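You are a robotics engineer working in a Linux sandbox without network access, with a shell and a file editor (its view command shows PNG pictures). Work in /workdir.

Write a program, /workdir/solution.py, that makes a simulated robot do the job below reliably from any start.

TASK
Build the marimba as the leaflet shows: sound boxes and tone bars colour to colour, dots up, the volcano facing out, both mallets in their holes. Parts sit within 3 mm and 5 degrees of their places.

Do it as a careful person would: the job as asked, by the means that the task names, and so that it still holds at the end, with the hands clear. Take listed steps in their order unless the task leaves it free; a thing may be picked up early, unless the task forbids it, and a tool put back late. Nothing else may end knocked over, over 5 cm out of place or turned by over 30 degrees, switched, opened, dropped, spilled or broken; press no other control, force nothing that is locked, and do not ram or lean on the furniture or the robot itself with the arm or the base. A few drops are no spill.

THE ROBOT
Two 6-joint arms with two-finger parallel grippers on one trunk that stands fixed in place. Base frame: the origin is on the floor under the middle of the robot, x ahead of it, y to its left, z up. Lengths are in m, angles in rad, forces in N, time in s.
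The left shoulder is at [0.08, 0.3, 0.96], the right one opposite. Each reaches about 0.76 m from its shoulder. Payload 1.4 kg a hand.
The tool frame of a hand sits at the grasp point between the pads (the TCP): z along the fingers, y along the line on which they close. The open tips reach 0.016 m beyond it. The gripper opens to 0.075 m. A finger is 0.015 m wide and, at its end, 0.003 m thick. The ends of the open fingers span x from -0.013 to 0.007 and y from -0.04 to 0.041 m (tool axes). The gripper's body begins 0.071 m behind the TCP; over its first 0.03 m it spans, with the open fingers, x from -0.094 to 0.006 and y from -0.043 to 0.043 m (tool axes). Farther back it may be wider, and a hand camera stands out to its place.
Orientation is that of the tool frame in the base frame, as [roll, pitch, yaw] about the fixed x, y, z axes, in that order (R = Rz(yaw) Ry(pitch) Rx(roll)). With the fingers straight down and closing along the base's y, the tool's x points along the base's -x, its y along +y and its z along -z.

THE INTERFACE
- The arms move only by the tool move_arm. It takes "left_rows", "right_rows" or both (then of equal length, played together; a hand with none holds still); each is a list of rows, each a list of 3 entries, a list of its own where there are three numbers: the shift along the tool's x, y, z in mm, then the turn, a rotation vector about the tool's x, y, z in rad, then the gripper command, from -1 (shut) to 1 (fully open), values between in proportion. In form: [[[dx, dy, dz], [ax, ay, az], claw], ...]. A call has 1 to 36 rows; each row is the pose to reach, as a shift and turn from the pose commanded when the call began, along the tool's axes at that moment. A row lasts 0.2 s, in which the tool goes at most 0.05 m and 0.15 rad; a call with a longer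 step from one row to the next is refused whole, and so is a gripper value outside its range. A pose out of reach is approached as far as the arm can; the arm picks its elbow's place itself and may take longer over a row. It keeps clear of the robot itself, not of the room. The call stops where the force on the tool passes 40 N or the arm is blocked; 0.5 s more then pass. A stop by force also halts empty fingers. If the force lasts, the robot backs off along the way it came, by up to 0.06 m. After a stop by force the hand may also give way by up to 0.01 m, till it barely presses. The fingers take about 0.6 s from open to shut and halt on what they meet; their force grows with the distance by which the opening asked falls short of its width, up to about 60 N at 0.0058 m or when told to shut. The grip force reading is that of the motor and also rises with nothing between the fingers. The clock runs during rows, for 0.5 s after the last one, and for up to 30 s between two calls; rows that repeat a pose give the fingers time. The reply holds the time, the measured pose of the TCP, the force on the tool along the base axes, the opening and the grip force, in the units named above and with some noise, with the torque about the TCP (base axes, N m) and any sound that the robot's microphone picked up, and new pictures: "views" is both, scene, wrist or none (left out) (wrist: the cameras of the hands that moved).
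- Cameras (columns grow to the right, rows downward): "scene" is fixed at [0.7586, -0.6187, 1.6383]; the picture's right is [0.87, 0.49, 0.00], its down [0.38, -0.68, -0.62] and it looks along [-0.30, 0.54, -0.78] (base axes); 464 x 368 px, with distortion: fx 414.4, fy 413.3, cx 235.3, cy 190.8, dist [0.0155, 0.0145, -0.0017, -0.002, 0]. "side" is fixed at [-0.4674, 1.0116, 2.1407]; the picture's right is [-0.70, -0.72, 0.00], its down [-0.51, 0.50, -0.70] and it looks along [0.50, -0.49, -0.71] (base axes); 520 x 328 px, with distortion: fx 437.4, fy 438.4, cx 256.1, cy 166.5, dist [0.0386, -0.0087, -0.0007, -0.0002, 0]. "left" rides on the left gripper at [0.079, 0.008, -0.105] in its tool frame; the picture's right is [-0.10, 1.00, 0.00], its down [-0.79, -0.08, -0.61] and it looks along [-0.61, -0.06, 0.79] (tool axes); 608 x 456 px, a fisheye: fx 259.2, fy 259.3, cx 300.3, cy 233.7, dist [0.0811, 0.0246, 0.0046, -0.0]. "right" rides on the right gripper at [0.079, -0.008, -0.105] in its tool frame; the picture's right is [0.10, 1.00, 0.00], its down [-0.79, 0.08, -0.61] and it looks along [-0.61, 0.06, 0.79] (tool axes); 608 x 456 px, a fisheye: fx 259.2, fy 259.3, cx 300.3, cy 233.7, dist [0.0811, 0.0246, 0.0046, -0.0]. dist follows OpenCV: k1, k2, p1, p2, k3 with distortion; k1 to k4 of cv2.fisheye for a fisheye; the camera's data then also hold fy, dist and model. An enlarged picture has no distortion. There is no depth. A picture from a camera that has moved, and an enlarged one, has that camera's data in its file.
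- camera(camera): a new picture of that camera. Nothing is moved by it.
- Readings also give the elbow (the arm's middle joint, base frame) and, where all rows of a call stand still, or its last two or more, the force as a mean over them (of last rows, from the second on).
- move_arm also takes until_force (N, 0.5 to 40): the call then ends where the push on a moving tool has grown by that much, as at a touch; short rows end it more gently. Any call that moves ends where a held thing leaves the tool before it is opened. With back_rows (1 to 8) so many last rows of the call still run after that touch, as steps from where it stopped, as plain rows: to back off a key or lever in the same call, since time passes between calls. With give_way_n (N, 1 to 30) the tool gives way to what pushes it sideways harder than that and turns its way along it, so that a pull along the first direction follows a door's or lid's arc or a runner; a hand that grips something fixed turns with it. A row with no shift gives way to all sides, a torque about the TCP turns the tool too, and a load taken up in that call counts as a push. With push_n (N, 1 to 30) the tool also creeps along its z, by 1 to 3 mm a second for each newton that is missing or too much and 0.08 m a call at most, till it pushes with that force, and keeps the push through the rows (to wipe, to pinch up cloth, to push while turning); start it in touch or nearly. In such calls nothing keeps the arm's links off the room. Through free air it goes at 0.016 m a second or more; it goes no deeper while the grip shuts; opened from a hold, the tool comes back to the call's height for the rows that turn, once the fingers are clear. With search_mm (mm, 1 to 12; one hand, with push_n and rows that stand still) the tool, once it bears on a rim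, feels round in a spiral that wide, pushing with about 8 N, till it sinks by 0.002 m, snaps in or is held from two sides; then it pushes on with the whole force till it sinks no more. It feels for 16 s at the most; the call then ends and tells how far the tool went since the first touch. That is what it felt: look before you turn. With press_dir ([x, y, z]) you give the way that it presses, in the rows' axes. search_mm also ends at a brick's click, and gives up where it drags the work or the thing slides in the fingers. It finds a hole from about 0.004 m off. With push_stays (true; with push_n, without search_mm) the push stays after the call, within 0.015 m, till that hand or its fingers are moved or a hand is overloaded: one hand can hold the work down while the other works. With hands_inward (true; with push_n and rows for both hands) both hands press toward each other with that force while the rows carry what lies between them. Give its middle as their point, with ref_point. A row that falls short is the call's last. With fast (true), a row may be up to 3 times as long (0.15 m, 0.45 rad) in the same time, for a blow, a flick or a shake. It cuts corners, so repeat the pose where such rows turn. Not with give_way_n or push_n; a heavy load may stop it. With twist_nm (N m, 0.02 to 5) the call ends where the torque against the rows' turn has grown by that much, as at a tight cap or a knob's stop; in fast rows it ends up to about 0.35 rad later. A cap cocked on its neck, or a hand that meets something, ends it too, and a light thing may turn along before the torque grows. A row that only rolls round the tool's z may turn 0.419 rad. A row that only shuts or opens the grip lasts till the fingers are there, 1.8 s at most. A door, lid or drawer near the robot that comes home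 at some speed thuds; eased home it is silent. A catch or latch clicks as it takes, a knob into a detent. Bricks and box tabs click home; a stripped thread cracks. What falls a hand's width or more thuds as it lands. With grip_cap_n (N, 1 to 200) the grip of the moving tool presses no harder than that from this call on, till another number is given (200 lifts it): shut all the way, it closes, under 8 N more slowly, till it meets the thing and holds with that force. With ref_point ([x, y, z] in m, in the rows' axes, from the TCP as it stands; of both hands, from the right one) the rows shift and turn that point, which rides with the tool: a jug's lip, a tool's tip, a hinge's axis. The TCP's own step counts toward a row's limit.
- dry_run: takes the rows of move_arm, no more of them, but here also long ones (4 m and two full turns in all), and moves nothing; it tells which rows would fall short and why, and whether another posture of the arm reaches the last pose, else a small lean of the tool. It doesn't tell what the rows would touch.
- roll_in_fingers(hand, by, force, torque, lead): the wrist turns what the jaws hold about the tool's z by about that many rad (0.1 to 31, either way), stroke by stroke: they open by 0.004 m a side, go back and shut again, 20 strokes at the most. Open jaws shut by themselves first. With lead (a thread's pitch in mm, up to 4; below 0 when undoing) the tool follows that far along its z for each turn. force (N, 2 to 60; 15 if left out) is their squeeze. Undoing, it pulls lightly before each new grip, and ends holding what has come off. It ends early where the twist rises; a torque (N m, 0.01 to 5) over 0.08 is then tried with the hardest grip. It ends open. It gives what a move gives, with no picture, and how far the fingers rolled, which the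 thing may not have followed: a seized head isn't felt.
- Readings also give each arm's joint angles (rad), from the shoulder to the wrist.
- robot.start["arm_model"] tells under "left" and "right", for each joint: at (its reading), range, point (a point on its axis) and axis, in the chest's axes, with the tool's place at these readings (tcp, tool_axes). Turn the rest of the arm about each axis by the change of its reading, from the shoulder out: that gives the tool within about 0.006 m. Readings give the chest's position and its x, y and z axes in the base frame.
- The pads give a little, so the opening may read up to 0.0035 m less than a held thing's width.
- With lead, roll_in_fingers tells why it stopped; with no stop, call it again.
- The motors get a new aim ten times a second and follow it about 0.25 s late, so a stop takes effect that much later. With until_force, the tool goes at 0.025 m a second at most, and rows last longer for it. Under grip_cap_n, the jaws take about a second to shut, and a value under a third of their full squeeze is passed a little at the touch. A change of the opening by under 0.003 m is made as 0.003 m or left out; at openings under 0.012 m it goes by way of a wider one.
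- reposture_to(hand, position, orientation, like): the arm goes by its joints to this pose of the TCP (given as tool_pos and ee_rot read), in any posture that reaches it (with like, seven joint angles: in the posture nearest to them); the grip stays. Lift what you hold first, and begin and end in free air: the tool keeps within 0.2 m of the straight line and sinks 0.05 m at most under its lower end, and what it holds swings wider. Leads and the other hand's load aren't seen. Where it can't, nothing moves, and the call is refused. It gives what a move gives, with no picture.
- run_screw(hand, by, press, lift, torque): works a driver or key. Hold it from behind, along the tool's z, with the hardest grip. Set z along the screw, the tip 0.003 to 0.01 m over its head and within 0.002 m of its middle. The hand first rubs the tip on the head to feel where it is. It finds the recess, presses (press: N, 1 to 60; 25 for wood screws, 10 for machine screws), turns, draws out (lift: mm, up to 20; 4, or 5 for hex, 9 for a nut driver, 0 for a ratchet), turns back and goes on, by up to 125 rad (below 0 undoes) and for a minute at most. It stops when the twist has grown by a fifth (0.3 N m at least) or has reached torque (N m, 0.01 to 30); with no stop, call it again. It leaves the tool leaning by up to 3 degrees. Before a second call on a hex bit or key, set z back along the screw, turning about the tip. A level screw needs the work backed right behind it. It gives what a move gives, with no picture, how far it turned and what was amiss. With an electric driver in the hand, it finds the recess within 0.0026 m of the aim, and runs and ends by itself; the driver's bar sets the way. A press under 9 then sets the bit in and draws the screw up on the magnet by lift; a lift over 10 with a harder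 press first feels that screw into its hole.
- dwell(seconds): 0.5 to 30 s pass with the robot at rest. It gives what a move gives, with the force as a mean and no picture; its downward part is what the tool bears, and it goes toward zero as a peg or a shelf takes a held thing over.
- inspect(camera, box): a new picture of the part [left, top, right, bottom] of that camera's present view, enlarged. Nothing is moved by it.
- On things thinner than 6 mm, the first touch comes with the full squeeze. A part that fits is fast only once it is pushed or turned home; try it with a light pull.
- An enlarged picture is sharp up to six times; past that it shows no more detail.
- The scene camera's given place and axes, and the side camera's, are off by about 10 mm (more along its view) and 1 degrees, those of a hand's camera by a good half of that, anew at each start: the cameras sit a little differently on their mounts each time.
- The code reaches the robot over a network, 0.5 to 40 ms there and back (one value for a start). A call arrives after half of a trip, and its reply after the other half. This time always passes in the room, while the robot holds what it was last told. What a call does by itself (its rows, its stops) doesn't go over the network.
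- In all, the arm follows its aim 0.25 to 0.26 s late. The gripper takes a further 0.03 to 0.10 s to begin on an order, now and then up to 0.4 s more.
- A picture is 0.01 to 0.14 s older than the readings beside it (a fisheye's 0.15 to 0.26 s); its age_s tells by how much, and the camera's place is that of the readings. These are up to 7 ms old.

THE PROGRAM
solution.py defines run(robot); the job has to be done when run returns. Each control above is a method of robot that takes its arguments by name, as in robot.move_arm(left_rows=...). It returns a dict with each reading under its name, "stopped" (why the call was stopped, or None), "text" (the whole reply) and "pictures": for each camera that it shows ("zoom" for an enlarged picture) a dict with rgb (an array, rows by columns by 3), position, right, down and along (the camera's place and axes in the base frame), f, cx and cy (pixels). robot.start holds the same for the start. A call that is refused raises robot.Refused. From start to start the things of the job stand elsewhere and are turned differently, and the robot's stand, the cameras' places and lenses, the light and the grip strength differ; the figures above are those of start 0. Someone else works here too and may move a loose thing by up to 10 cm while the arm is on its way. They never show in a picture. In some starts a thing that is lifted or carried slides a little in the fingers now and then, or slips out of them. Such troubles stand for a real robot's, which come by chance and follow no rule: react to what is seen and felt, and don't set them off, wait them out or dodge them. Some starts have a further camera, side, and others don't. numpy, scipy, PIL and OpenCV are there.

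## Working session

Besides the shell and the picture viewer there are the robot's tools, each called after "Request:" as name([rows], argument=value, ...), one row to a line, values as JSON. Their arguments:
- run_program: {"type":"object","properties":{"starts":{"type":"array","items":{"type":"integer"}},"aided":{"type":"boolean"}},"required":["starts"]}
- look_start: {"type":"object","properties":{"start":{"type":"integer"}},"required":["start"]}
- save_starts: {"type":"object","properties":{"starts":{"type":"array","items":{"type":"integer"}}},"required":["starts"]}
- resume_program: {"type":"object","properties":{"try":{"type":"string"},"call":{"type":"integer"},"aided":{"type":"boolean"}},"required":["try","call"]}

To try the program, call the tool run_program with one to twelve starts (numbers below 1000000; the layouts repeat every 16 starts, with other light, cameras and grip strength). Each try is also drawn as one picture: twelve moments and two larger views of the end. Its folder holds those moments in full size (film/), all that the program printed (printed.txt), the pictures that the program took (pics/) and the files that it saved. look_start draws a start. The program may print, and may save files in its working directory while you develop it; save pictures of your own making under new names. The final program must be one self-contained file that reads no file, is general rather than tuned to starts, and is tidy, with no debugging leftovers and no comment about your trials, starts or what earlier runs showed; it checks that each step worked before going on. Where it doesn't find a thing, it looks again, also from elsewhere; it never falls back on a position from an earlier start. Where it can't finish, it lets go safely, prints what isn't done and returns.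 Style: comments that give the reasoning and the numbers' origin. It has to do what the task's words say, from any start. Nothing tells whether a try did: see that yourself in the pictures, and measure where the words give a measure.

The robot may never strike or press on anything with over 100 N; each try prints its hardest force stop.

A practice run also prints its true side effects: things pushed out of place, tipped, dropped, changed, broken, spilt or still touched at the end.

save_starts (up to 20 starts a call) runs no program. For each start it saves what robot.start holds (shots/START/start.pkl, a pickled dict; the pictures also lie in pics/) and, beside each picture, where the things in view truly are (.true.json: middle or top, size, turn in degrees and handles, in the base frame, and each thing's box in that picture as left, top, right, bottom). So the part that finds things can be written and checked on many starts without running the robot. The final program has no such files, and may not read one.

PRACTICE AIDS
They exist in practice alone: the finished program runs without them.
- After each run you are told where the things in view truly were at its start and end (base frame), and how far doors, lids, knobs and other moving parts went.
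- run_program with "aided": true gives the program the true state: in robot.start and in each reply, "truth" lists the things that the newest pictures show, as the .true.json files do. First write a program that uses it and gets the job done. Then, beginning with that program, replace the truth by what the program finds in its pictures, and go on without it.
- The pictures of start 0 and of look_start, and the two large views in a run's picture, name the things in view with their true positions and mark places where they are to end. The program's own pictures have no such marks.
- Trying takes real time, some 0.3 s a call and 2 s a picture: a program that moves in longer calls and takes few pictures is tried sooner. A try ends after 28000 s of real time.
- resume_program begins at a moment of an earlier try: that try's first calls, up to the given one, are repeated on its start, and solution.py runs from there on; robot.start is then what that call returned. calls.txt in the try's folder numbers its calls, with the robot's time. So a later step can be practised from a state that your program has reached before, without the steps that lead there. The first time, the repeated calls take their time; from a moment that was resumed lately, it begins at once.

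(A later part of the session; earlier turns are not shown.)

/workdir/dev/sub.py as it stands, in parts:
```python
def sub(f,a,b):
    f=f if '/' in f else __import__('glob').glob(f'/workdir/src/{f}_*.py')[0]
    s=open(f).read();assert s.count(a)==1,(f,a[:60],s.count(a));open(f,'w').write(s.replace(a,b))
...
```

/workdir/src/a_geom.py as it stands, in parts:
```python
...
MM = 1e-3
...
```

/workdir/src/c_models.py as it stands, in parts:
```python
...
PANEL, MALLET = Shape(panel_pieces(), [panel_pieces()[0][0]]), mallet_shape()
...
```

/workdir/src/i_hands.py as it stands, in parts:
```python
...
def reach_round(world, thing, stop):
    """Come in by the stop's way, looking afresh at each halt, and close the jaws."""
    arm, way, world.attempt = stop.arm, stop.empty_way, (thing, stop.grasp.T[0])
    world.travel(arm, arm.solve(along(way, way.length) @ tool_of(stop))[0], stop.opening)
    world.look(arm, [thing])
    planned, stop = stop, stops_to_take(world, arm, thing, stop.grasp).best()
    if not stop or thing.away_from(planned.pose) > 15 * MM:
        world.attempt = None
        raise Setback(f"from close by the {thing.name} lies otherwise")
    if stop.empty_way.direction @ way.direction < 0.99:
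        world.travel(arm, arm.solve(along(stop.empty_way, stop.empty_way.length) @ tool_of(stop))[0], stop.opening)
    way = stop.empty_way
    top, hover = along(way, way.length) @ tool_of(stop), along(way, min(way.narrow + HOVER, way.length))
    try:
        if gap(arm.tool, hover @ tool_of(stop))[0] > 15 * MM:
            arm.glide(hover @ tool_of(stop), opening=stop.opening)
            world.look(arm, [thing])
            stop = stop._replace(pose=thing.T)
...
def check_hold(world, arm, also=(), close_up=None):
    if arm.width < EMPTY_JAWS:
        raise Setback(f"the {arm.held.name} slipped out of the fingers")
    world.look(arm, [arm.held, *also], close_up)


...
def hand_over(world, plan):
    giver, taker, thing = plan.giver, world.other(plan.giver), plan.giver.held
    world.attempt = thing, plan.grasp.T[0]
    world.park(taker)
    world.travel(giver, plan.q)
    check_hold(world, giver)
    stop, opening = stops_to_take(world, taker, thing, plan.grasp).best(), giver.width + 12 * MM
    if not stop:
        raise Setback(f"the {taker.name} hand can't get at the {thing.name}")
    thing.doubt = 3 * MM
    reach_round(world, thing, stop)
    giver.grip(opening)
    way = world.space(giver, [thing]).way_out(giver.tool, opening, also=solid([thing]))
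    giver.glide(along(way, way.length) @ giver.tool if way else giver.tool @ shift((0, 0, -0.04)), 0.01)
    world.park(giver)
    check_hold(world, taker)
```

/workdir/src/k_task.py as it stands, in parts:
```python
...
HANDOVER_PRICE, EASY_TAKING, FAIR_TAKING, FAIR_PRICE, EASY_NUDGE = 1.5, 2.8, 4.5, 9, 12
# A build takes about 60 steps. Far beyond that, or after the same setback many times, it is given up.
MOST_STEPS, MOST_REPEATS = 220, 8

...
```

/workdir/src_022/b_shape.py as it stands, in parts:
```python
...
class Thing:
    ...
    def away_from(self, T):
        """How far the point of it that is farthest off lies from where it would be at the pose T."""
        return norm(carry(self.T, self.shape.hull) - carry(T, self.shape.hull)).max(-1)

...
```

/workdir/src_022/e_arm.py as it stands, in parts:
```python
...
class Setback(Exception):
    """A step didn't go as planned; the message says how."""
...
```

```bash
cd /workdir; sed -n 330,620p src/g_world.py
```

```text
        It may begin at the very trunk, so two lines of floor, which passes for grey at a tenth of its points, are put first."""
        evidence, xs = Evidence(views, self.scene), np.arange(0.14, 0.45, 0.005)
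        points = grid(xs, np.arange(-0.55, 0.55, 0.01), [TABLE_TOP])
        votes = [evidence.read(chart, points.T, PAINT["table"], rivals=[PAINT["unknown"]])[:2] for chart in evidence.charts]
        line, gain = (np.concatenate(column) for column in zip(*votes))
        line = line * len(xs) // len(points)
        shares = 0.25 + np.r_[0.1, 0.1, np.bincount(line, gain >= 0, len(xs)) / np.maximum(np.bincount(line, None, len(xs)), 1)]
        TRACE('edge', np.round(100 * shares[2:46] - 25).astype(int).tolist())
        self["table"].T[0, 3] = xs[np.argmax([shares[k:k + 4].min() / shares[:k - 1].max() for k in range(2, len(xs) - 2)])]

    def find_furniture(self, views):
        """Seek the leaflet and the rack, unless they are known. The table reaches at least to the middle of the rack."""
        facing_robot = np.arange(-135, -44, 7.5) * DEG
        for name, shape, step, poses in (
                ("leaflet", LEAFLET, 0.015, flat_poses(np.arange(0.5, 0.95, 0.03), np.arange(-0.6, 0.6, 0.03), facing_robot)),
                ("rack", RACK, 0.01, flat_poses(np.arange(0.17, 0.6, 0.015), np.arange(-0.3, 0.3, 0.03), facing_robot))):
            if name not in self.things:
                evidence, thing = Evidence(views, self.scene), Thing(name, shape, None)
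                if choose(thing, flat_guesses(evidence, shape, poses, 3, step), views, evidence, self.scene, True)[0] > 0:
                    self.things[name] = thing
                    self["table"].T[0, 3] = min(self["table"].T[0, 3], thing.centre[0])

    def find_parts(self, names, views, places, counts=(2, 4, 8, 16)):
        """Seek loose parts, with more guesses each round for those that are still missing."""
        before = {name: [self.things.pop(name).T] for name in names if name in self.things}
        places = places[places[:, 0] > self["table"].T[0, 3] - 0.04]
        if "leaflet" in self.things:
            places = places[LEAFLET.depth_inside(carry(inv(self["leaflet"].T), places)) < -0.02]
        for count in counts:
            for name in [name for name in names if name not in self.things]:
                shape, paint = PARTS[name][0], PAINT[PARTS[name][1]]
                if count == 16 and name not in BOX_NAMES:       # it may lie on the paint that gives it away
                    paint = np.bincount(shape.skin_paints).argmax()
                if name == "panel" and name not in before:
                    self.find_stand(views, places, count)
                evidence, thing = Evidence(views, self.scene), Thing(name, shape, None)
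                guesses = before.get(name, []) + self.usual_poses(name) + loose_guesses(evidence, shape, paint, places, count)
                guesses = [thing.T for thing.T in guesses if evidence.lead(thing, paint) > -0.3]
                gain, agreement = choose(thing, guesses, views, evidence, self.scene)
                TRACE('part', count, name, gain, agreement, thing, guesses and evidence.lead(thing, paint))
                if (gain > LEAST_GAIN and agreement > GOOD_MATCH - 0.02 * (min(count, 8) - 4)
                        and evidence.lead(thing, paint) > 0 and (paint < len(COLOURS) or self.could_be(thing))):
                    self.things[name] = thing
        for name in names:
            if name in self.things:
                self.face_about(self[name], views)
                polish(self[name], views, self.scene)
        return [name for name in names if name not in self.things]

    def could_be(self, thing):
        """Plain wood may be mistaken for a part that has no bright patch, but then mostly where none could rest.
        The shapes have no real holes, so a mallet that stands in one would count as sunk in."""
        return could_rest(thing, self.scene) or thing.shape is MALLET and any(
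            norm(thing.centre - spot(T, MALLET.middle)) < 0.03 for name in MALLET_NAMES for T in self.usual_poses(name))

    def face_about(self, thing, views):
        """If the thing is the panel and proves to be another way round, correct that; gives whether it was."""
        turn, holder = turn_to_picture(thing, views, self.scene) if thing.shape is PANEL else None, self.holder(thing)
        if turn is not None:
            thing.T = thing.T @ turn
            self.seated.discard(thing.name)
            if holder:
                holder.hold = holder.hold @ turn
        return turn is not None

    def usual_poses(self, name):
        """A part may be in its seat, in the stand, or in one of the rack's slots or end holes."""
        poses = [self["frame"].T @ SEATS[name]]
        if name == "panel" and "stand" in self.things:
            poses += [self["stand"].T @ IN_STAND, self["stand"].T @ IN_STAND @ HALF_TURN]
        if name in MALLET_NAMES and "rack" in self.things:
            poses += [self["rack"].T @ hole for hole in RACK_HOLES]
        if name in BOX_NAMES and "rack" in self.things:
            poses += [self["rack"].T @ seat(x, 0, RACK_FLOOR + box_length(BOX_NAMES.index(name)) / 2) for x in range(-175, 200, 50)]
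        return poses

    def find_stand(self, views, places, count):
        """The stand is plain wood, so it is sought together with the panel in it."""
        scene = [thing for thing in self.scene if thing.name != "stand"]
        evidence, both = Evidence(views, scene), Thing("stand", STANDING_PANEL, None)
        places, guesses = places[np.abs(places[:, 2] - TABLE_TOP - 0.05) < 0.025], []
        for place in evidence.spots(PAINT["pine"], places, count // 2) + evidence.spots(PAINT["cream"], places, count):
            poses = flat_poses(*(place[:2, None] + np.arange(-0.06, 0.061, 0.008)), np.arange(0, 180, 10) * DEG)
            guesses += flat_guesses(evidence.near(place, 7), both.shape, poses, 1, 0.005)
        gain, agreement = choose(both, guesses + [T @ HALF_TURN for T in guesses], views, evidence, scene, True)
        TRACE('part', count, 'stand', gain, agreement, both, 0)
        if gain > 0 and agreement > GOOD_MATCH:
            self.things["stand"] = Thing("stand", STAND, both.T)

    # ---- keeping track

    def leeway(self, thing, doubt, arm):
        """How a thing may have moved: in the plane of this arm's pads, flat on the table, or any way."""
        turn = doubt / min(thing.shape.radius, 0.15)
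        if arm.held is thing:
            return Freedom([thing], thing.T @ inv(arm.hold) @ shift(PINCH), (doubt, 0.3 * MM, doubt), (0.008, turn, 0.008))
        level = lain_down(thing) if thing.name in PARTS else thing.T
        if level is not None and thing.away_from(level) < 0.1 * MM:
            return sliding(self.group(thing) if thing.name == "frame" else [thing], doubt, turn)
        return Freedom([thing], shift(thing.centre), doubt, turn)

    def look(self, arm, wanted=(), close_up=None):
        """A picture by an arm's camera (and close-ups of a place by the fixed ones) corrects the arm and all
        that it shows, together. What doesn't fit becomes a suspect; for a wanted thing that is a setback."""
        views = [self.picture(arm.name, PAST_FINGERS)] + ([] if close_up is None else self.close_ups(close_up))
        eye, scene = self.freedom_of(views[0]), self.scene
        arm.carry_along()
        eye.members += [arm.held] if arm.held else []
        shown = [thing for thing in scene if thing.name not in ("table", "trunk", "leaflet")]
        counts = sum(np.bincount(Edges(view, shown, scene, 12).owner, minlength=len(scene)) for view in views)
        sought = [thing for thing in shown if thing in wanted
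                  or counts[scene.index(thing)] > 8 and thing.name not in self.suspects]
        own = {thing: self.leeway(thing, thing.doubt, arm) for thing in sought if thing.name not in self.seated}
        freedoms = [eye, *own.values()] + [Freedom([view], shift(close_up), 1.2 * MM, 0.001) for view in views[1:]]
        if sought:
            fit_finely(views, sought, scene, freedoms, (8, 4), 400)
        for thing in (thing for thing in wanted if thing in own):
            agreement = match(views, thing, scene)[0]
            for doubt, enough in ((3 * MM, 0.75), (10 * MM, 0.55), (25 * MM, 0.4)):
                if agreement < enough and (doubt < 20 * MM or thing is arm.held):
                    before = [(member, member.T) for member in own[thing].members]
                    fit(views, [thing], scene, [self.leeway(thing, doubt, arm)])
                    found = match(views, thing, scene)[0]
                    if found > agreement + 0.02 + 6 * doubt:
                        agreement = found
                    else:
                        for member, T in before:
                            member.T = T
            if agreement < 0.62 and thing.shape in BOXES and not self.holder(thing) and lain_down(thing) is not None:
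                before, thing.T = thing.T, quarter_rolled(thing)
                if polish(thing, views, scene) < agreement + 0.12:
                    thing.T = before
        if sought:
            covariance = fit_finely(views, sought, scene, freedoms, (4, 2), 400)
            scores = dict(zip(sought, matches(views, sought, scene)))
            if arm.held:
                arm.hold = inv(views[0].riders[2].T) @ arm.held.T
            if sum((score - 0.4) * count for thing, (score, count) in scores.items() if thing is not arm.held) > 0:
                arm.learn(eye.moved, covariance[:6, :6])
            for thing, (score, count) in scores.items():
                if thing.name not in self.seated and is_amiss(thing, score, count, views, scene, thing in wanted):
                    self.suspects.add(thing.name)
                elif count > 60:
                    self.suspects.discard(thing.name)
                    thing.doubt = max(thing.doubt / 2, 0.4 * MM if thing.name == "frame" else MM)
            arm.carry_along()
            TRACE('look', arm, views, sought, scores, eye, own, wanted)
        if any(self.face_about(thing, views) for thing in wanted):
            self.attempt = None
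            raise Setback("the panel is another way round")
        if arm.held and arm.held.name in self.suspects and self.has_slid(arm):
            raise Setback(f"the {arm.held.name} has slid in the fingers")
        for thing in wanted:
            if thing.name in self.suspects:
                raise Setback(f"the {thing.name} isn't where it should be")
        return views

    def track(self, thing, views, reach):
        """Find a thing again that has slid to within `reach` of where it is believed to be."""
        group = self.group(thing)
        scene, lead = [other for other in self.scene if other not in group], max(group, key=lambda member: member.shape.radius)
        offsets, before = np.linspace(-1, 1, 9 + 4 * int(reach / 0.05)), lead.T
        x, y, turn = grid(offsets * reach, offsets * reach, offsets * min(1.5 * reach / lead.shape.radius, 1)).T
        poses = pose(rz(turn), lead.centre + np.c_[x, y, 0 * x]) @ shift(-lead.centre) @ before
        evidence = Evidence(views, scene)
        choose(lead, [before] + flat_guesses(evidence, lead.shape, poses, 3, reach / len(offsets)), views, evidence, scene, True)
        for member in group:
            member.T, member.doubt = member.T if member is lead else lead.T @ inv(before) @ member.T, 3 * MM

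    def lose(self, arm):
        """What has slipped out of a hand is taken to be on the table below it, until it is found."""
        thing, arm.held = arm.held, None
        thing.T = shift((TABLE_TOP + 0.01 - thing.centre[2]) * UP) @ thing.T
        self.suspects.add(thing.name)

    def has_slid(self, arm):
        """Seek a held part that fits its pictures poorly; it can only have moved in the plane of the pads.
        Unless it fits clearly better elsewhere, just too little of it showed."""
        thing, tool, before = arm.held, arm.tool, arm.hold
        views = [self.picture(arm.name, PAST_FINGERS)] + self.close_ups(tool[:3, 3], 0.2)
        scene = [other for other in self.scene if other is not thing]
        evidence, offsets = Evidence(views, scene), np.linspace(-0.03, 0.03, 11)
        x, z, turn = grid(offsets, offsets, np.arange(-90, 91, 6) * DEG).T
        poses = tool @ shift(PINCH) @ pose(ry(turn), np.c_[x, 0 * x, z]) @ shift(-PINCH) @ arm.hold
        found = [(max(match(views, thing, self.scene)[0] + 0.12, GOOD_MATCH), before)]
        for thing.T in distinct(poses, evidence.score(thing.shape, poses, 100)[0], 4, thing.shape, 0.008):
            arm.hold = inv(tool) @ thing.T
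            fit(views, [thing], self.scene, [self.leeway(thing, 5 * MM, arm)])
            found.append((match(views, thing, self.scene)[0], inv(tool) @ thing.T))
        arm.hold = max(found, key=lambda entry: entry[0])[1]
        arm.carry_along()
        TRACE('in hand', thing.name, [round(entry[0], 2) for entry in found])
        self.suspects.discard(thing.name)
        return arm.hold is not before

    def sight_of(self, arm, q, points):
        """How well an arm's camera sees some points from a posture: the nearer the better, and not at all if they are hidden."""
        lens, fixed = arm.tool_at(q) @ arm.lens, [thing for thing in self.scene if thing.name not in self.suspects]
        sight = points - lens[:3, 3]
        ahead = unit(sight) @ lens[:3, :3] @ unit((0, -0.3, 1)) > 0.8
        return (ahead & (trace(lens[:3, 3], unit(sight), fixed)[0] > norm(sight) - 0.02)) / norm(sight)

    def outlooks_on(self, places):
        """The free arms' outlooks that show some places best, three for each place."""
        options, chosen = [(arm, q) for arm in self.arms.values() if not arm.held for q in OUTLOOKS], set()
        for place in places:
            points = place + grid(*[(-0.06, -0.02, 0.02, 0.06)] * 2, [0])
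            chosen |= set(np.argsort([self.sight_of(arm, q, points).sum() for arm, q in options])[-3:])
        return [options[k] for k in sorted(chosen)]

    def all_outlooks(self):
        """The free arms' usual outlooks, and for each arm three more, drawn at random, that best show what those leave hidden."""
        (_, left), (far, right) = WORK_AREA
        points, options = grid(np.arange(self["table"].T[0, 3], far, 0.03), np.arange(left, right, 0.03), [TABLE_TOP + 0.012]), []
        need = np.exp(-sum(self.sight_of(arm, q, points) for arm in self.arms.values() for q in OUTLOOKS) / 2)
        points, need = points[need > 0.1], need[need > 0.1]
        for arm in (arm for arm in self.arms.values() if not arm.held):
            q = np.clip(np.repeat(OUTLOOKS, 80, 0) + CHANCE.normal(0, 0.45, (80 * len(OUTLOOKS), 6)), arm.lowest + 0.05, arm.highest - 0.05)
            x, y, z = arm.tool_at(q)[:, :3, 3].T
            q = q[(x > 0.25) & (x < 0.65) & (np.abs(y) < 0.55) & (z > 0.97)
                  & (self.space(arm, other=HOME).room(q, FULL_OPENING, 0.03) > 0.025)]
            sights, chosen = np.array([self.sight_of(arm, each, points) for each in q]), []
            for _ in range(3 if len(q) else 0):
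                chosen.append((sights @ need).argmax())
                need = need * np.exp(-sights[chosen[-1]] / 2)
            options += [(arm, each) for each in [*OUTLOOKS, *q[chosen]]]
        return options

    def review(self, everywhere=False):
        """Look for the suspects from elsewhere: near where they were, or else all over the table, then also for what is missing."""
        names = [name for name in dict.fromkeys([*self.things, *PARTS]) if not self.holder(self.things.get(name, self))
                 and (name in self.suspects if name in self.things else everywhere)]
        places = [] if everywhere else [self[name].centre for name in names]
        places = [place if place[2] < TABLE_TOP + 0.16 else np.append(place[:2], TABLE_TOP + 0.05) for place in places]
        for arm in self.arms.values():
            self.park(arm)
        views = ([view for camera in self.mounts for view in self.tiles(camera)] if everywhere
                 else [view for place in places for view in self.close_ups(place, 0.2)])
        for arm, q in self.all_outlooks() if everywhere else self.outlooks_on(places):
            self.park(self.other(arm))
            self.travel(arm, q, FULL_OPENING)
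            views += self.look(arm)
        names += [name for name in self.suspects - set(names) if everywhere and not self.holder(self[name])]
        for name in names:
            if name not in PARTS:
                self.track(self[name], views, 0.11)
        if everywhere:
            self.find_furniture(views)
        self.seated -= set(names)
        near = [places_within(place[:2] - 0.17, place[:2] + 0.17) for place in places] or [places_within(*WORK_AREA)]
        missing = self.find_parts([name for name in PARTS if name in names], views, np.vstack(near))
        self.suspects -= set(names)
        self.seated |= {name for name in names if name in PARTS and self.is_home(name)}
        TRACE('reviewed', names, 'everywhere' if everywhere else 'near', 'missing', missing)
        if missing and not everywhere:
            self.review(True)
        elif missing:
            self.missed |= set(missing)
            raise Setback(f"the {missing[0]} isn't in sight")

    def all_home(self):
        """A last look at the marimba from several sides. A part that fits the pictures far better somewhere
        other than in its seat no longer counts as fitted. The boxes, seen home before, are under the bars now."""
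        frame, views = self["frame"], []
        for arm, q in self.outlooks_on(carry(frame.T, [(x, 0, RAIL * MM) for x in (-0.13, 0.13)])):
            self.park(self.other(arm))
            self.travel(arm, q, FULL_OPENING)
            views += self.look(arm, [frame])
        self.face_about(self["panel"], views)
        for name in self.seated - set(BOX_NAMES):
            thing, before = self[name], self[name].T
            at_home = match(views, thing, self.scene)[0]
            agreement = polish(thing, views, self.scene)
            TRACE('final', name, round(at_home, 2), round(agreement, 2), self.is_home(name))
            if self.is_home(name) or agreement < at_home + 0.15:
                thing.T = before
            else:
                self.seated.discard(name)
        return len(self.seated) == len(PARTS) and not self.suspects


def is_amiss(thing, agreement, count, views, scene, wanted):
    """Edges fade in shadow and gloss, so where they agree poorly the colours have a say. A part in its
    true place gains 1 to 4 in log odds, and one that is gone loses as much."""
    if count < (25 if wanted else 50) or agreement > GOOD_MATCH + 0.05:
        return False
    total, seen = Evidence(views, [other for other in scene if other is not thing]).score(thing.shape, thing.T[None], 600)[:, 0]
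    TRACE('doubt', thing.name, agreement, count, total / (seen + 2))
    return agreement + 0.12 * total / (seen + 2) < (0.36 if wanted else 0.2)
```

```bash
cd /workdir; for d in runs/021_* runs/022_* runs/023_*; do echo "$d steps $(ls $d/ck/*.pkl | wc -l) setbacks $(grep -c SETBACK $d/log.txt) $(tail -n 2 $d/printed.txt | tr '\n' ' ' | cut -c1-110)"; done; cat runs/023_*/log.txt | grep SETBACK | sed 's/.*SETBACK //' | sed -E 's/(red|orange|yellow|green|teal|blue|purple|pink|first|second) //; s/(left|right) //' | cut -c1-70 | sort | uniq -c | sort -rn
```

```text
runs/021_start48 steps 82 setbacks 5 CAPPED, seated 18 1435 calls, real 4560s, in robot 3699s, cpu 652s, 497MB 
runs/021_start49 steps 74 setbacks 8 The marimba is built. 1181 calls, real 3890s, in robot 2930s, cpu 729s, 699MB 
runs/021_start51 steps 61 setbacks 3 The marimba is built. 1003 calls, real 3025s, in robot 2427s, cpu 388s, 590MB 
runs/021_start53 steps 72 setbacks 6 The marimba is built. 1165 calls, real 3393s, in robot 2656s, cpu 515s, 703MB 
runs/021_start54 steps 63 setbacks 3 The marimba is built. 1018 calls, real 3070s, in robot 2408s, cpu 430s, 585MB 
runs/021_start57 steps 73 setbacks 8 The marimba is built. 1181 calls, real 3318s, in robot 2752s, cpu 391s, 705MB 
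runs/021_start61 steps 88 setbacks 9 The marimba is built. 1487 calls, real 4026s, in robot 3471s, cpu 397s, 478MB 
runs/021_start63 steps 61 setbacks 1 The marimba is built. 1014 calls, real 2939s, in robot 2383s, cpu 366s, 714MB 
runs/022_start66 steps 84 setbacks 3 The marimba is built. 1273 calls, real 3386s, in robot 2898s, cpu 327s, 712MB 
runs/022_start68 steps 77 setbacks 4 The marimba is built. 1285 calls, real 2987s, in robot 2557s, cpu 274s, 590MB 
runs/022_start71 steps 20 setbacks 9 Not fitted: orange box, yellow box, green box, teal box, blue box, purple box, pink box, panel, red bar, orang
runs/022_start72 steps 55 setbacks 2 The marimba is built. 1013 calls, real 2431s, in robot 2041s, cpu 238s, 607MB 
runs/022_start74 steps 53 setbacks 0 The marimba is built. 914 calls, real 2288s, in robot 1910s, cpu 209s, 589MB 
runs/022_start75 steps 73 setbacks 13 Not fitted: first mallet. 1145 calls, real 2831s, in robot 2386s, cpu 277s, 570MB 
runs/022_start76 steps 59 setbacks 1 The marimba is built. 951 calls, real 2503s, in robot 2105s, cpu 249s, 577MB 
runs/022_start78 steps 62 setbacks 10 Not fitted: pink bar, first mallet, second mallet. 1277 calls, real 3235s, in robot 2703s, cpu 362s, 382MB 
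runs/023_start80 steps 86 setbacks 9 The marimba is built. 1433 calls, real 4332s, in robot 3361s, cpu 619s, 405MB 
runs/023_start81 steps 61 setbacks 1 The marimba is built. 1094 calls, real 3317s, in robot 2420s, cpu 500s, 425MB 
runs/023_start84 steps 80 setbacks 13 The marimba is built. 1306 calls, real 3580s, in robot 3043s, cpu 275s, 405MB 
runs/023_start86 steps 69 setbacks 11 The marimba is built. 1106 calls, real 3070s, in robot 2377s, cpu 353s, 505MB 
runs/023_start87 steps 61 setbacks 5 The marimba is built. 1213 calls, real 3145s, in robot 2575s, cpu 272s, 458MB 
runs/023_start89 steps 65 setbacks 5 The marimba is built. 1061 calls, real 3264s, in robot 2485s, cpu 437s, 451MB 
runs/023_start91 steps 72 setbacks 3 The marimba is built. 1203 calls, real 3459s, in robot 2908s, cpu 285s, 390MB 
runs/023_start92 steps 60 setbacks 1 The marimba is built. 983 calls, real 2726s, in robot 2249s, cpu 236s, 433MB 
runs/023_start93 steps 82 setbacks 5 CAPPED, seated 17 1430 calls, real 4503s, in robot 3079s, cpu 1007s, 366MB 
runs/023_start94 steps 66 setbacks 4 The marimba is built. 1087 calls, real 3152s, in robot 2393s, cpu 386s, 428MB 
      7 from close by the box lies otherwise
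      6 from close by the panel lies otherwise
      3 the frame hardly moved
      3 the fingers don't get round the panel
      3 the box hardly moved
      3 the box can't be reached
      3 the arm has met something
      3 a finger has landed on or beside the box
      2 the stand hardly moved
      2 the mallet won't go in
      2 the jaws don't hold the panel as planned
      2 the jaws don't hold the box as planned
      2 the fingers don't get round the box
      2 the fingers don't get round the bar
      2 the box isn't where it should be
      2 the box can't be put in as it lies in the hand
      2 the arm was stopped: stopped in row 6 (left hand): the held thing left
      1 the panel has slid in the fingers
      1 the hand can't get at the box
      1 the frame isn't where it should be
      1 the bar won't go in
      1 the bar hardly moved
      1 the arm was stopped: stopped in row 5 (right hand): the held thing lef
      1 the arm was stopped: stopped in row 28 (right hand): the force on the 
      1 the arm was stopped: stopped in row 11 (right hand): the arm was block
```

```bash
cd /workdir; cat src/j_nudge.py
```

```text
# ======================================================================================
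# Nudging: what the fingers can't get round is first dragged, pushed or raked to where they can
# ======================================================================================

# Attitudes of the tool against the arm's plane: leaning outward, leaning sideways, and rolled.
STANCES = np.array([ry(-out) @ rx(aside) @ rz(roll) @ FINGERS_DOWN for out, aside, roll in
                    DEG * grid((-20, 0, 15, 28, 38, 46, 53, 60, 67), (0, -18, 18, -36, 36), (0, -45, 45, -85, 85, -108, 108))])
SHUT_TIPS, SHUT_SHANKS = MM * grid((-4.6, 6), (-3, 3), [FINGER_TIP]), MM * grid((-28.7, 6), (-7, 7), [-12])
STROKES = MM * np.array([16, 26, 38, 52, 68, 86, 106, 128])
# A press (N) that stands out from the joints' friction, and the share of a drag that a bar and other parts follow.
PRESS, BAR_FOLLOWS, OTHER_FOLLOWS = 5, 0.5, 0.8
# A push starts this far off the side, and is made longer by that and by what the hand stays behind.
STAND_OFF, PUSH_SLACK = 5 * MM, 12 * MM

# The tool's pose at the start, the touched point in the thing's axes, its move, and the thing's pose after that.
Nudge = collections.namedtuple("Nudge", "arm tool point move press follows end")
# What nudging a thing is for. Of many poses of it, `rough` gives the prices (infinite where they are no good)
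# and `lure` how far they are from good ones; `exact` gives the price of the pose that it is supposed to have.
Aim = collections.namedtuple("Aim", "rough exact lure")


def touches(group):
    """Free points along the side faces of the first of some things, in its own axes, with their normals.
    A part that lies on the table can also be dragged by its top."""
    found, thing, shape = [], group[0], group[0].shape
    draggable = thing.name in PARTS and thing.centre[2] < LYING
    top, blocks = carry(thing.T, shape.hull)[:, 2].max(), shape.blocks[:2 if thing.name in PARTS else None]
    for block in blocks[np.ptp(blocks, axis=1).max(1) > 0.025].reshape(-1, 2, 2, 2, 3):
        for face in (block[0], block[1], block[:, 0], block[:, 1], block[:, :, 0], block[:, :, 1]):
            middle, spans = face.mean((0, 1)), [(face[1] - face[0]).mean(0) / 2, (face[:, 1] - face[:, 0]).mean(0) / 2]
            normal = unit(np.cross(*spans))
            normal *= np.sign(normal @ (middle - block.mean((0, 1, 2))))
            long = max(spans, key=lambda span: norm(thing.T[:2, :3] @ span))
            count = np.searchsorted([0.024, 0.12, 0.22], norm(thing.T[:2, :3] @ long))
            for share in np.arange(-count, count + 1) / max(count, 1):
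                point, rise = middle + share * (long - 0.009 * unit(long)), thing.T[2, :3] @ normal
                height = spot(thing.T, point)[2]
                if abs(rise) < 0.3 and height > TABLE_TOP + 5 * MM or draggable and rise > 0.8 and height > top - 0.025:
                    found.append((point, normal))
    return [(point, normal) for point, normal in found
            if trace(spot(thing.T, point + 0.04 * normal), -(thing.T[:3, :3] @ normal)[None], group)[0][0] > 0.038]


def towed(thing, T, point, ways, lengths):
    """The poses (ways, lengths) of a thing whose point is moved in straight lines. It swings in behind
    that point like a trailer: at the rate at which the rubbing of all its underside is least."""
    hitch, outline = spot(T, point), carry(T, thing.shape.hull)[:, :2]
    lever = (spot(T, thing.shape.middle) - hitch) * [1, 1, 0]
    rate = norm(lever) / (lever @ lever + norm(outline - (hitch + lever)[:2]).max() ** 2)
    before = np.arctan2(np.cross(-ways, lever)[:, 2], -ways @ lever)[:, None]
    turn = 2 * np.arctan(np.tan(before / 2) * np.exp(-rate * lengths)) - before
    return pose(rz(turn), hitch + ways[:, None] * lengths[:, None]) @ shift(-hitch) @ T


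class Nudges:
    """A best-first search for strokes that bring a thing, and the things that ride on it, to a good pose.
    `loads` names the arms that may be used, each with the mallet that it rakes with or None for its shut fingers."""

    def __init__(self, world, thing, loads):
        self.world, self.thing, self.loads, group = world, thing, loads, world.group(thing)
        self.blocks = blocks_at(solid(group), inv(self.thing.T))
        self.spaces = [world.space(arm, group, HOME) for arm in loads]
        self.touches = touches(group)
        # Loose parts on the table may be shoved along, at a price, unless they lie near its edge.
        self.edge = world["table"].T[0, 3]
        others = [thing for thing in world.scene if thing not in group and not world.holder(thing)]
        loose = [thing for thing in others if thing.name in PARTS and thing.centre[2] < TABLE_TOP + 0.03
                 and thing.centre[0] > self.edge + 0.07]
        self.firm, self.loose = solid([thing for thing in others if thing not in loose]), solid(loose + [world["trunk"]])

    def stances(self, space, T, point, normal):
        """The best few poses of the tool for touching a point, with their prices."""
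        arm, load, place, side = space.arm, self.loads[space.arm], spot(T, point), T[:3, :3] @ normal * [1, 1, 0]
        R = rz(np.arctan2(place[1] + 0.3 * arm.side, place[0] - 0.06)) @ STANCES
        tips = (carry(load[1], load[0].hull) if load else SHUT_TIPS) @ np.swapaxes(R, 1, 2)
        lowest = tips[..., 2].min(1, keepdims=True)
        weights = np.exp((lowest - tips[..., 2]) / (2 * MM))
        tools = pose(R, place - np.c_[np.einsum("nk,nkc->nc", weights, tips[..., :2]) / weights.sum(1)[:, None], lowest])
        if load:
            # A smooth stick that leans over the thing would only ride up on its edge.
            sticks = R @ load[1][:3, 2]
            tools = shift(-2 * MM * UP) @ tools[sticks @ side > -0.35 * sticks[:, 2]]
        own, tools = blocks_at(self.blocks, T), tools[arm.solve(tools)[1] > -0.2]
        if norm(side) > 0.8:
            # The tip starts so far off the side that what is above it clears the thing's top edge.
            gaps = np.arange(STAND_OFF, 0.05, 0.003)
            trials = (shift(np.outer(gaps, side))[:, None] @ tools).reshape(-1, 4, 4)
            front = blocks_at(load[0].blocks, trials @ load[1]) if load else hand_blocks(trials, 0.0)[:, :8]
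            clear = (clearance(front, own, STAND_OFF) > 0.7 * STAND_OFF).reshape(len(gaps), -1)
            tools = trials.reshape(len(gaps), -1, 4, 4)[clear.argmax(0), np.arange(len(tools))][clear.any(0)]
        elif load:
            tools = tools[:0]
        q, margin = arm.solve(shift(np.outer([3 * MM, 30 * MM], UP))[:, None] @ tools)
        good = margin.min(0) > 0.02
        tools, q, margin = tools[good], q[:, good], margin[0, good]
        room = np.minimum(self.room(space, q[0], own), self.room(space, q[1]))
        # A leaning hand drags poorly: its soft wrist gives, and the tip skates.
        lean = (0.7 if norm(side) > 0.8 else 10) * (1 + tools[:, 2, 2])
        prices = np.where((room > 0) & (lean < 3.5), tightness(room / 2) + strain(q[0], margin) + lean, np.inf)
        if self.thing.shape is FRAME:
            # Against that much weight a finger whose flank leads its tip rides up, too.
            ahead = -side @ tools[:, :3, :3]
            prices[(ahead @ SHUT_SHANKS.T).max(1) > (ahead @ SHUT_TIPS.T).max(1) + 7 * MM] = np.inf
        chosen = assorted(tools, prices, 3)
        return tools[chosen], prices[chosen]

    def room(self, space, q, also=None, force=(0, 0, 0)):
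        load = self.loads[space.arm]
        room = space.room(q, np.ptp(load[0].hull[:, 0]) if load else 0.0, 2 * ROOMY, also, force)
        return np.minimum(room, space.load_room(q, load)) if load and len(q) else room

    def strokes(self, T):
        """Every stroke that can be made with the thing at this pose, and its price."""
        at_first = [clearance(blocks_at(self.blocks, T[None]), blocks, MM)[0] for blocks in (self.firm, self.loose)]
        centre = spot(T, self.thing.shape.middle)
        nearest, farthest = min(centre[0], self.edge + 0.02), max(shoulder_distance(centre), 0.6 if self.thing.name in PARTS else 1)
        for point, normal in self.touches:
            stances = [(space, *self.stances(space, T, point, normal)) for space in self.spaces]
            if not any(len(tools) for _, tools, _ in stances):
                continue
            inward = -T[:3, :3] @ normal
            pushes = abs(inward[2]) < 0.6
            angles = (np.arctan2(inward[1], inward[0]) + np.array([0, -1, 1]) * (10 if any(self.loads.values()) else 20) * DEG if pushes
                      else heading(self.world["rack" if "rack" in self.world.things else "frame"].T) + np.arange(16) * np.pi / 8)
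            ways, follows = rz(angles)[..., 0], 1 if pushes else BAR_FOLLOWS if self.thing.shape in BARS else OTHER_FOLLOWS
            ends = towed(self.thing, T, point, ways, follows * STROKES)
            firm, loose = (np.maximum(min(first, 0) - clearance(blocks_at(self.blocks, ends.reshape(-1, 4, 4)), blocks, MM), 0)
                           .reshape(ends.shape[:2]) for first, blocks in zip(at_first, (self.firm, self.loose)))
            # A pushed thing may stray by 15 degrees, a dragged one by 5, and even so it has to stay on the table.
            middles = spot(ends, self.thing.shape.middle)
            fine = (firm < 2.5 * MM) & (middles[..., 0] - (0.27 if pushes else 0.09) * STROKES > nearest)
            if pushes:
                fine &= (ends[..., :3, :3] @ -normal * ways[:, None]).sum(-1) > np.cos(35 * DEG)
            else:
                below = spot(T, point) + ways[:, None] * (STROKES[:, None] + 4 * MM) - 4 * MM * UP
                below = np.einsum("wkij,wkj->wki", inv(ends)[..., :3, :3], below - ends[..., :3, 3])
                fine &= self.thing.shape.depth_inside(below.reshape(-1, 3)).reshape(fine.shape) > 0
            fine = np.logical_and.accumulate(fine, 1)
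            # Moving a thing outward is dear where it could end beyond all reach; the frame would hide what is behind it, too.
            outward = (carry(ends - self.thing.T, FRAME.hull)[..., 0].max(-1) - 0.055 if self.thing.shape is FRAME
                       else shoulder_distance(middles) - farthest)
            price = (1 + 0.3 * pushes + STROKES / 0.15 + np.cumsum(np.minimum(loose / 0.01, 1), 1) * 0.6
                     + np.maximum(outward, 0) / 0.005)
            for space, tools, prices in stances:
                for tool, own_price in zip(tools, prices):
                    q, margin = space.arm.solve(shift(ways[:, None] * (STROKES[:, None] + pushes * PUSH_SLACK) + 3 * MM * UP) @ tool)
                    good, room = np.logical_and.accumulate(fine & (margin > 0.01), 1), np.zeros(fine.shape)
                    room[good] = self.room(space, q[good], force=-PRESS * UP * (not pushes))
                    room = np.minimum.accumulate(room, 1)
                    for way, k in zip(*np.nonzero(room > 0)):
                        yield (price[way, k] + own_price + tightness(room[way, k]) / 2,
                               Nudge(space.arm, tool, point, ways[way] * STROKES[k], 0 if pushes else PRESS, follows, ends[way, k]))

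    def marks(self, poses):
        """Coordinates in which poses lie about as far apart as their points do."""
        turn = (poses @ inv(self.thing.T))[..., :2, 0]
        return np.concatenate([spot(poses, self.thing.shape.middle)[..., :2], 0.8 * self.thing.shape.radius * turn], -1)

    def first(self, aim, rounds):
        """The price of the cheapest series of strokes, and the first of them. If no good pose is found at a fair
        price, a series that gets well toward one will do, at a guessed price; failing that there is no stroke."""
        poses, spent, firsts, opened, checked = self.thing.T[None], np.zeros(1), [None], [], set()
        prices, lures, marks = np.full(1, np.inf), aim.lure(poses), self.marks(poses)
        cells, best = {tuple(np.round(marks[0] / 0.009))}, (np.inf, None)
        for _ in range(rounds):
            tried = (norm(marks[:, None] - marks[opened]) < 0.022).any(1)
            promise = np.where(tried | (spent + 2 > best[0]), np.inf, spent + lures / 0.04)
            if np.isinf(promise.min()):
                break
            k, fresh = promise.argmin(), []
            opened.append(k)
            strokes = list(self.strokes(poses[k]))
            tools = inv(poses[k]) @ np.reshape([nudge.tool for _, nudge in strokes], (-1, 4, 4))
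            costs = spent[k] + np.array([price for price, _ in strokes]) + (k == 0) * self.world.shunning(self.thing, tools)
            for j in np.argsort(costs):
                cell = tuple(np.round(self.marks(strokes[j][1].end) / 0.009))
                fresh += [] if cell in cells else [j]
                cells.add(cell)
            if not fresh:
                continue
            ends = np.array([strokes[j][1].end for j in fresh])
            firsts += [firsts[k] or strokes[j][1] for j in fresh]
            poses, spent, marks = np.concatenate([poses, ends]), np.append(spent, costs[fresh]), np.vstack([marks, self.marks(ends)])
            prices, lures = np.append(prices, aim.rough(ends)), np.append(lures, aim.lure(ends))
            for _ in range(5):
                # A stroke never ends quite as planned, so a pose is worth less if those round it are no good.
                good = np.nonzero(np.isfinite(prices))[0]
                apart = norm(marks[good, None] - marks)
                weights = np.exp(-0.5 * (apart / (0.006 + 0.15 * apart[:, :1])) ** 2)
                totals = spent[good] + 1.5 * prices[good] + 6 * (weights * (prices > prices[good, None] + 2)).sum(1) / weights.sum(1)
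                if not len(good) or good[totals.argmin()] in checked:
                    best = (totals.min(), firsts[good[totals.argmin()]]) if len(good) else best
                    break
                j = good[totals.argmin()]
                with self.world.supposing(self.thing, poses[j]):
                    exact = aim.exact()
                alike = (apart[totals.argmin()] < 0.012) & ~np.isin(np.arange(len(prices)), list(checked))
                prices[alike] += max(exact - prices[j], 0)
                checked.add(j)
                best = min(best, (totals.min() + 1.5 * exact, firsts[j]), key=lambda entry: entry[0])
        TRACE('search', self.thing.name, len(opened), len(poses), round(best[0], 1), round(lures[0], 3), round(lures.min(), 3))
        guesses = np.where(lures < lures[0] - 0.025, 20 + spent / 3 + 14 * lures / (lures[0] + 1e-9), np.inf)
        return min(best, (guesses.min(), firsts[guesses.argmin()]), key=lambda entry: entry[0])


def nudge(world, thing, plan):
    """Come down on the thing or beside it, make the stroke, and find it again."""
    TRACE('do', 'nudge', thing, plan)
    arm, planned = plan.arm, thing.T
    world.attempt = thing, inv(planned) @ plan.tool

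    def tip():
        return arm.hold[:3, 3] if arm.held else SHUT_TIPS.mean(0)

    touch = spot(plan.tool, tip()) - spot(planned, plan.point)
    world.park(world.other(arm))
    world.travel(arm, arm.solve(shift(0.03 * UP) @ plan.tool)[0], None if arm.held else 0.0)
    world.look(arm, [thing] + [arm.held] * bool(arm.held), thing.centre)
    tool = shift(spot(thing.T, plan.point) + touch - spot(plan.tool, tip())) @ plan.tool
    if max(thing.away_from(planned), gap(tool, plan.tool)[0]) > 10 * MM:
        raise Setback(f"the {thing.name} isn't quite where it was")
    arm.glide(shift(HOVER * UP) @ tool)
    arm.settle(tool, tip()[None], 2 * MM, UP)
    arm.glide(tool)
    slack, before = 0 if plan.press else PUSH_SLACK, thing.T
    world.suspects.add(thing.name)
    went = arm.haul(plan.move + slack * unit(plan.move), plan.press)
    world.slide(thing, towed(thing, before, plan.point, unit(went[None]), plan.follows * np.array([max(norm(went) - slack, 0)]))[0, 0])
    arm.glide(shift(0.03 * UP - slack * unit(went)) @ arm.tool)
    arm.start_afresh()
    world.track(thing, [world.picture(arm.name, PAST_FINGERS)] + world.close_ups(thing.centre, thing.shape.radius + 0.06),
                norm(went) / 3 + 0.01)
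    swept = blocks_at(thing.shape.blocks, blend(before, thing.T, np.linspace(0.2, 1, 5))).reshape(-1, 8, 3)
    world.suspects |= {other.name for other in world.scene if other.name in PARTS and other not in [*world.group(thing), arm.held]
                       and other.name not in world.seated and clearance(solid([other])[None], swept, MM)[0] < -2 * MM}
    world.look(arm, [thing], thing.centre)
    TRACE('nudged', thing, before, plan.end)
    if thing.away_from(before) < 0.3 * norm(carry(plan.end, thing.shape.hull) - carry(planned, thing.shape.hull)).max():
        raise Setback(f"the {thing.name} hardly moved")


def grasp_prices(world, lead, shape, poses, slacks, without=()):
    """A function that tells, for poses of `lead`, the price of the best grasp on a part that goes along
    with it from one of `poses`. Only some of the grasps are tried that the things in between leave free."""
    grasps, group = grasps_of(shape).leaning(leans_at(shape, poses[0])[:3]), world.group(lead)
    tools = (poses[:, None] @ (grasps.T @ grasps.lean)).reshape(-1, 4, 4)
    steep = np.nonzero(tools[:, 2, 2] < (0.1 if lead.shape is FRAME else -0.4))[0]
    tools, grasps = tools[steep], grasps[steep % len(grasps)]
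    blocks = hand_blocks(tools, grasps.width + slacks[0])
    room = (blocks[..., 2].min(-1) - TABLE_TOP - PADS[:HAND_BLOCKS]).min(-1)
    around = [thing for thing in group if thing.shape is not shape]
    if around:
        room[room > 0] = clearance(blocks[room > 0], solid(around), ROOMY, PADS[:HAND_BLOCKS])
    chosen = assorted(tools, np.where(room > 0, grasps.cost + tightness(room), np.inf), 110)
    grasps = Grasps(inv(lead.T) @ tools[chosen], grasps.width[chosen], (grasps.cost + bool(around) * tightness(room))[chosen])
    spaces = [world.space(arm, group + list(without), HOME) for arm in world.arms.values()]

    def prices(leads):
        least = np.full(len(leads), np.inf)
        for stops in (Stops(space, shape, leads, grasps, slacks[[0, 2]]) for space in spaces):
            np.minimum.at(least, stops.place, stops.cost)
        return least

    return prices


def hindrance_prices(world, lead, thing):
    """A function that tells, for poses of `lead`, the price of the best grasp on another thing that stays put."""
    group, blocks, costs = world.group(lead), [], []
    for arm in world.arms.values():
        stops = Stops(world.space(arm, group + [thing], HOME), thing.shape, thing.T[None],
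                      grasps_of(thing.shape).leaning(leans_at(thing.shape, thing.T)), TAKING_SLACKS[:2])
        tools = stops.poses @ stops.grasps.T @ stops.grasps.lean
        hands = hand_blocks(tools, stops.opening)
        chosen = assorted(tools, stops.cost - clearance(hands, solid(group), ROOMY, PADS[:HAND_BLOCKS]) / 0.02, 20)
        blocks, costs = blocks + list(hands[chosen]), costs + list(stops.cost[chosen])

    def prices(leads):
        rooms = [clearance(blocks_at(hand, lead.T @ inv(leads)), solid(group), 2 * ROOMY, PADS[:HAND_BLOCKS]) for hand in blocks]
        return np.min([np.where(room > 0, cost + tightness(room / 2), np.inf) for room, cost in zip(rooms, costs)]
                      + [np.full(len(leads), np.inf)], 0)

    return prices


def shoulder_distance(points):
    return np.hypot(points[..., 0] - 0.06, np.abs(points[..., 1]) - 0.3)


def no_lure(poses):
    return np.zeros(len(poses))


def out_of_line(lead, thing):
    """A function that tells, for poses of `lead`, how far it is in the way of a thing. To one before it, it only has to
    keep a hand's room. For one behind it, it has to leave the lane from the nearer shoulder: to one side, or toward the robot."""
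    way = thing.centre - (0.06, np.copysign(0.3, thing.centre[1]), 0)
    lane = inv(pose(rz(np.arctan2(way[1], way[0])), thing.centre))

    def nearness(poses):
        place = spot(inv(poses), thing.centre)
        return np.maximum(0.08 - norm(place - np.clip(place, lead.shape.low, lead.shape.high)), 0)

    def overlap(poses):
        x, y, _ = np.moveaxis(carry(lane @ poses, lead.shape.hull), -1, 0)
        aside, ahead = np.maximum(0.1 + np.minimum(y.max(1), -y.min(1)), MM), np.maximum(0.25 + x.max(1), MM)
        return 2 * aside * ahead / (aside + ahead)

    return nearness if spot(inv(lead.T), thing.centre)[1] * inv(lead.T)[1, 3] > 0 else overlap


def ways_to_the_open(world, lead):
    """A function that tells, for poses of a thing, how far it has to go, round what else is there,
    to open table that fingers pointing down can reach (0.53 m from a shoulder)."""
    step, group = 0.015, world.group(lead)
    xs, ys = (np.arange(low - 0.05, high + 0.05, step) for low, high in WORK_AREA.T)
    cells, others = grid(xs, ys, [TABLE_TOP]), [thing for thing in world.scene if thing not in group and not world.holder(thing)]
    posts = blocks_at(MM * cuboid((-1, 1), (-1, 1), (0, 200))[None], shift(cells))
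    room, firm = (np.minimum(clearance(posts, solid(things), 0.07), cells[:, 0] - world["table"].T[0, 3])
                  for things in (others, [thing for thing in others if thing.name not in PARTS]))
    slowness = (1 + 2 * (room < 0.03) + 2 * (firm < 0.035) + 30 * (firm < 0.012)).reshape(len(xs), -1)
    far = np.where((firm > 0.06) & (room > 0.04) & (shoulder_distance(cells) < 0.53), 0.0, 9).reshape(slowness.shape)
    for _ in range(len(ys)):
        far = np.min([np.roll(far, tuple(way.astype(int)), (0, 1)) + step * norm(way) * slowness for way in grid(*[(-1, 0, 1)] * 2)], 0)
    return lambda poses: map_coordinates(far, ((spot(poses, lead.shape.middle) - cells[0])[:, :2] / step).T, order=1, mode="nearest")
```

```bash
cd /workdir; cp -r src src_023; PYTHONPATH=dev python - <<'E'
from sub import *
sub('i','''    if not stop or thing.away_from(planned.pose) > 15 * MM:
        world.attempt = None
        raise Setback(f"from close by the {thing.name} lies otherwise")
''','''    if thing.away_from(planned.pose) > 15 * MM:
        world.attempt = None
        raise Setback(f"from close by the {thing.name} lies otherwise")
    if not stop:
        raise Setback(f"from close by there is no room for that grasp on the {thing.name}")
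''')
sub('i','''    check_hold(world, giver)
    stop, opening''','''    # The hands' cameras see the panel edge on, so the fixed ones help there, and wherever a try has failed.
    check_hold(world, giver, close_up=thing.centre if thing.shape is PANEL or giver.mishaps else None)
    stop, opening''')
sub('k','''# A build takes about 60 steps. Far beyond that, or after the same setback many times, it is given up.
MOST_STEPS, MOST_REPEATS = 220, 8''','''# Taking, handing over and putting 19 parts makes about 60 steps. Far beyond that, or after the same setback
# many times, the job is given up.
MOST_STEPS, MOST_REPEATS = 150, 8''')
E
cat src/a_geom.py; grep -n "TRACE" src/*.py | wc -l
```

```text
import collections
import contextlib
import functools
import itertools

import cv2
import numpy as np
from scipy.ndimage import gaussian_filter, map_coordinates
from scipy.sparse.csgraph import dijkstra
from scipy.spatial import ConvexHull
from scipy.spatial.transform import Rotation

# ======================================================================================
# Rigid motions
# ======================================================================================

MM = 1e-3
DEG = np.pi / 180
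UP = np.array([0.0, 0.0, 1.0])
CHANCE = np.random.default_rng(0)       # shared, so that a second search doesn't repeat the first


def turn_about(axis, angle):
    """Rotation matrices about the x, y or z axis (0, 1, 2); angle may be an array."""
    angle = np.asarray(angle, float)
    R = np.zeros(angle.shape + (3, 3))
    i, j = (axis + 1) % 3, (axis + 2) % 3
    R[..., axis, axis] = 1
    R[..., i, i] = R[..., j, j] = np.cos(angle)
    R[..., j, i] = np.sin(angle)
    R[..., i, j] = -np.sin(angle)
    return R


def rx(angle):
    return turn_about(0, angle)


def ry(angle):
    return turn_about(1, angle)


def rz(angle):
    return turn_about(2, angle)


def pose(R=np.eye(3), p=(0, 0, 0)):
    """4 x 4 poses from rotations and positions; either may be a stack."""
    R, p = np.asarray(R, float), np.asarray(p, float)
    T = np.zeros(np.broadcast_shapes(R.shape[:-2], p.shape[:-1]) + (4, 4))
    T[..., :3, :3], T[..., :3, 3], T[..., 3, 3] = R, p, 1
    return T


def shift(p):
    return pose(p=p)


HALF_TURN = pose(rz(np.pi))


def inv(T):
    Rt = np.swapaxes(T[..., :3, :3], -1, -2)
    return pose(Rt, -(Rt @ T[..., :3, 3:])[..., 0])


def carry(T, points):
    """Points (n, 3) of a body, seen from where the body has the pose or poses T."""
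    return np.asarray(points) @ np.swapaxes(T[..., :3, :3], -1, -2) + T[..., None, :3, 3]


def spot(T, point):
    return T[..., :3, :3] @ np.asarray(point, float) + T[..., :3, 3]


def rexp(v):
    return Rotation.from_rotvec(v).as_matrix()


def rlog(R):
    return Rotation.from_matrix(R).as_rotvec()


def norm(v):
    return np.linalg.norm(v, axis=-1)


def unit(v):
    v = np.asarray(v, float)
    return v / np.maximum(norm(v), 1e-12)[..., None]


def gap(A, B):
    """Distance and angle between two poses."""
    return norm(A[:3, 3] - B[:3, 3]), norm(rlog(A[:3, :3].T @ B[:3, :3]))


def blend(A, B, shares):
    """Poses on the straight way from A to B."""
    shares = np.asarray(shares, float)[..., None]
    turn = rlog(A[:3, :3].T @ B[:3, :3])
    return pose(A[:3, :3] @ rexp(shares * turn), A[:3, 3] + shares * (B[:3, 3] - A[:3, 3]))


def heading(T):
    return np.arctan2(T[1, 0], T[0, 0])


def grid(*axes):
    return np.array(list(itertools.product(*axes)), float)


def leading(flags):
    """How many of the flags are true before the first false one."""
    return int(np.argmin(np.append(flags, False)))
30
```

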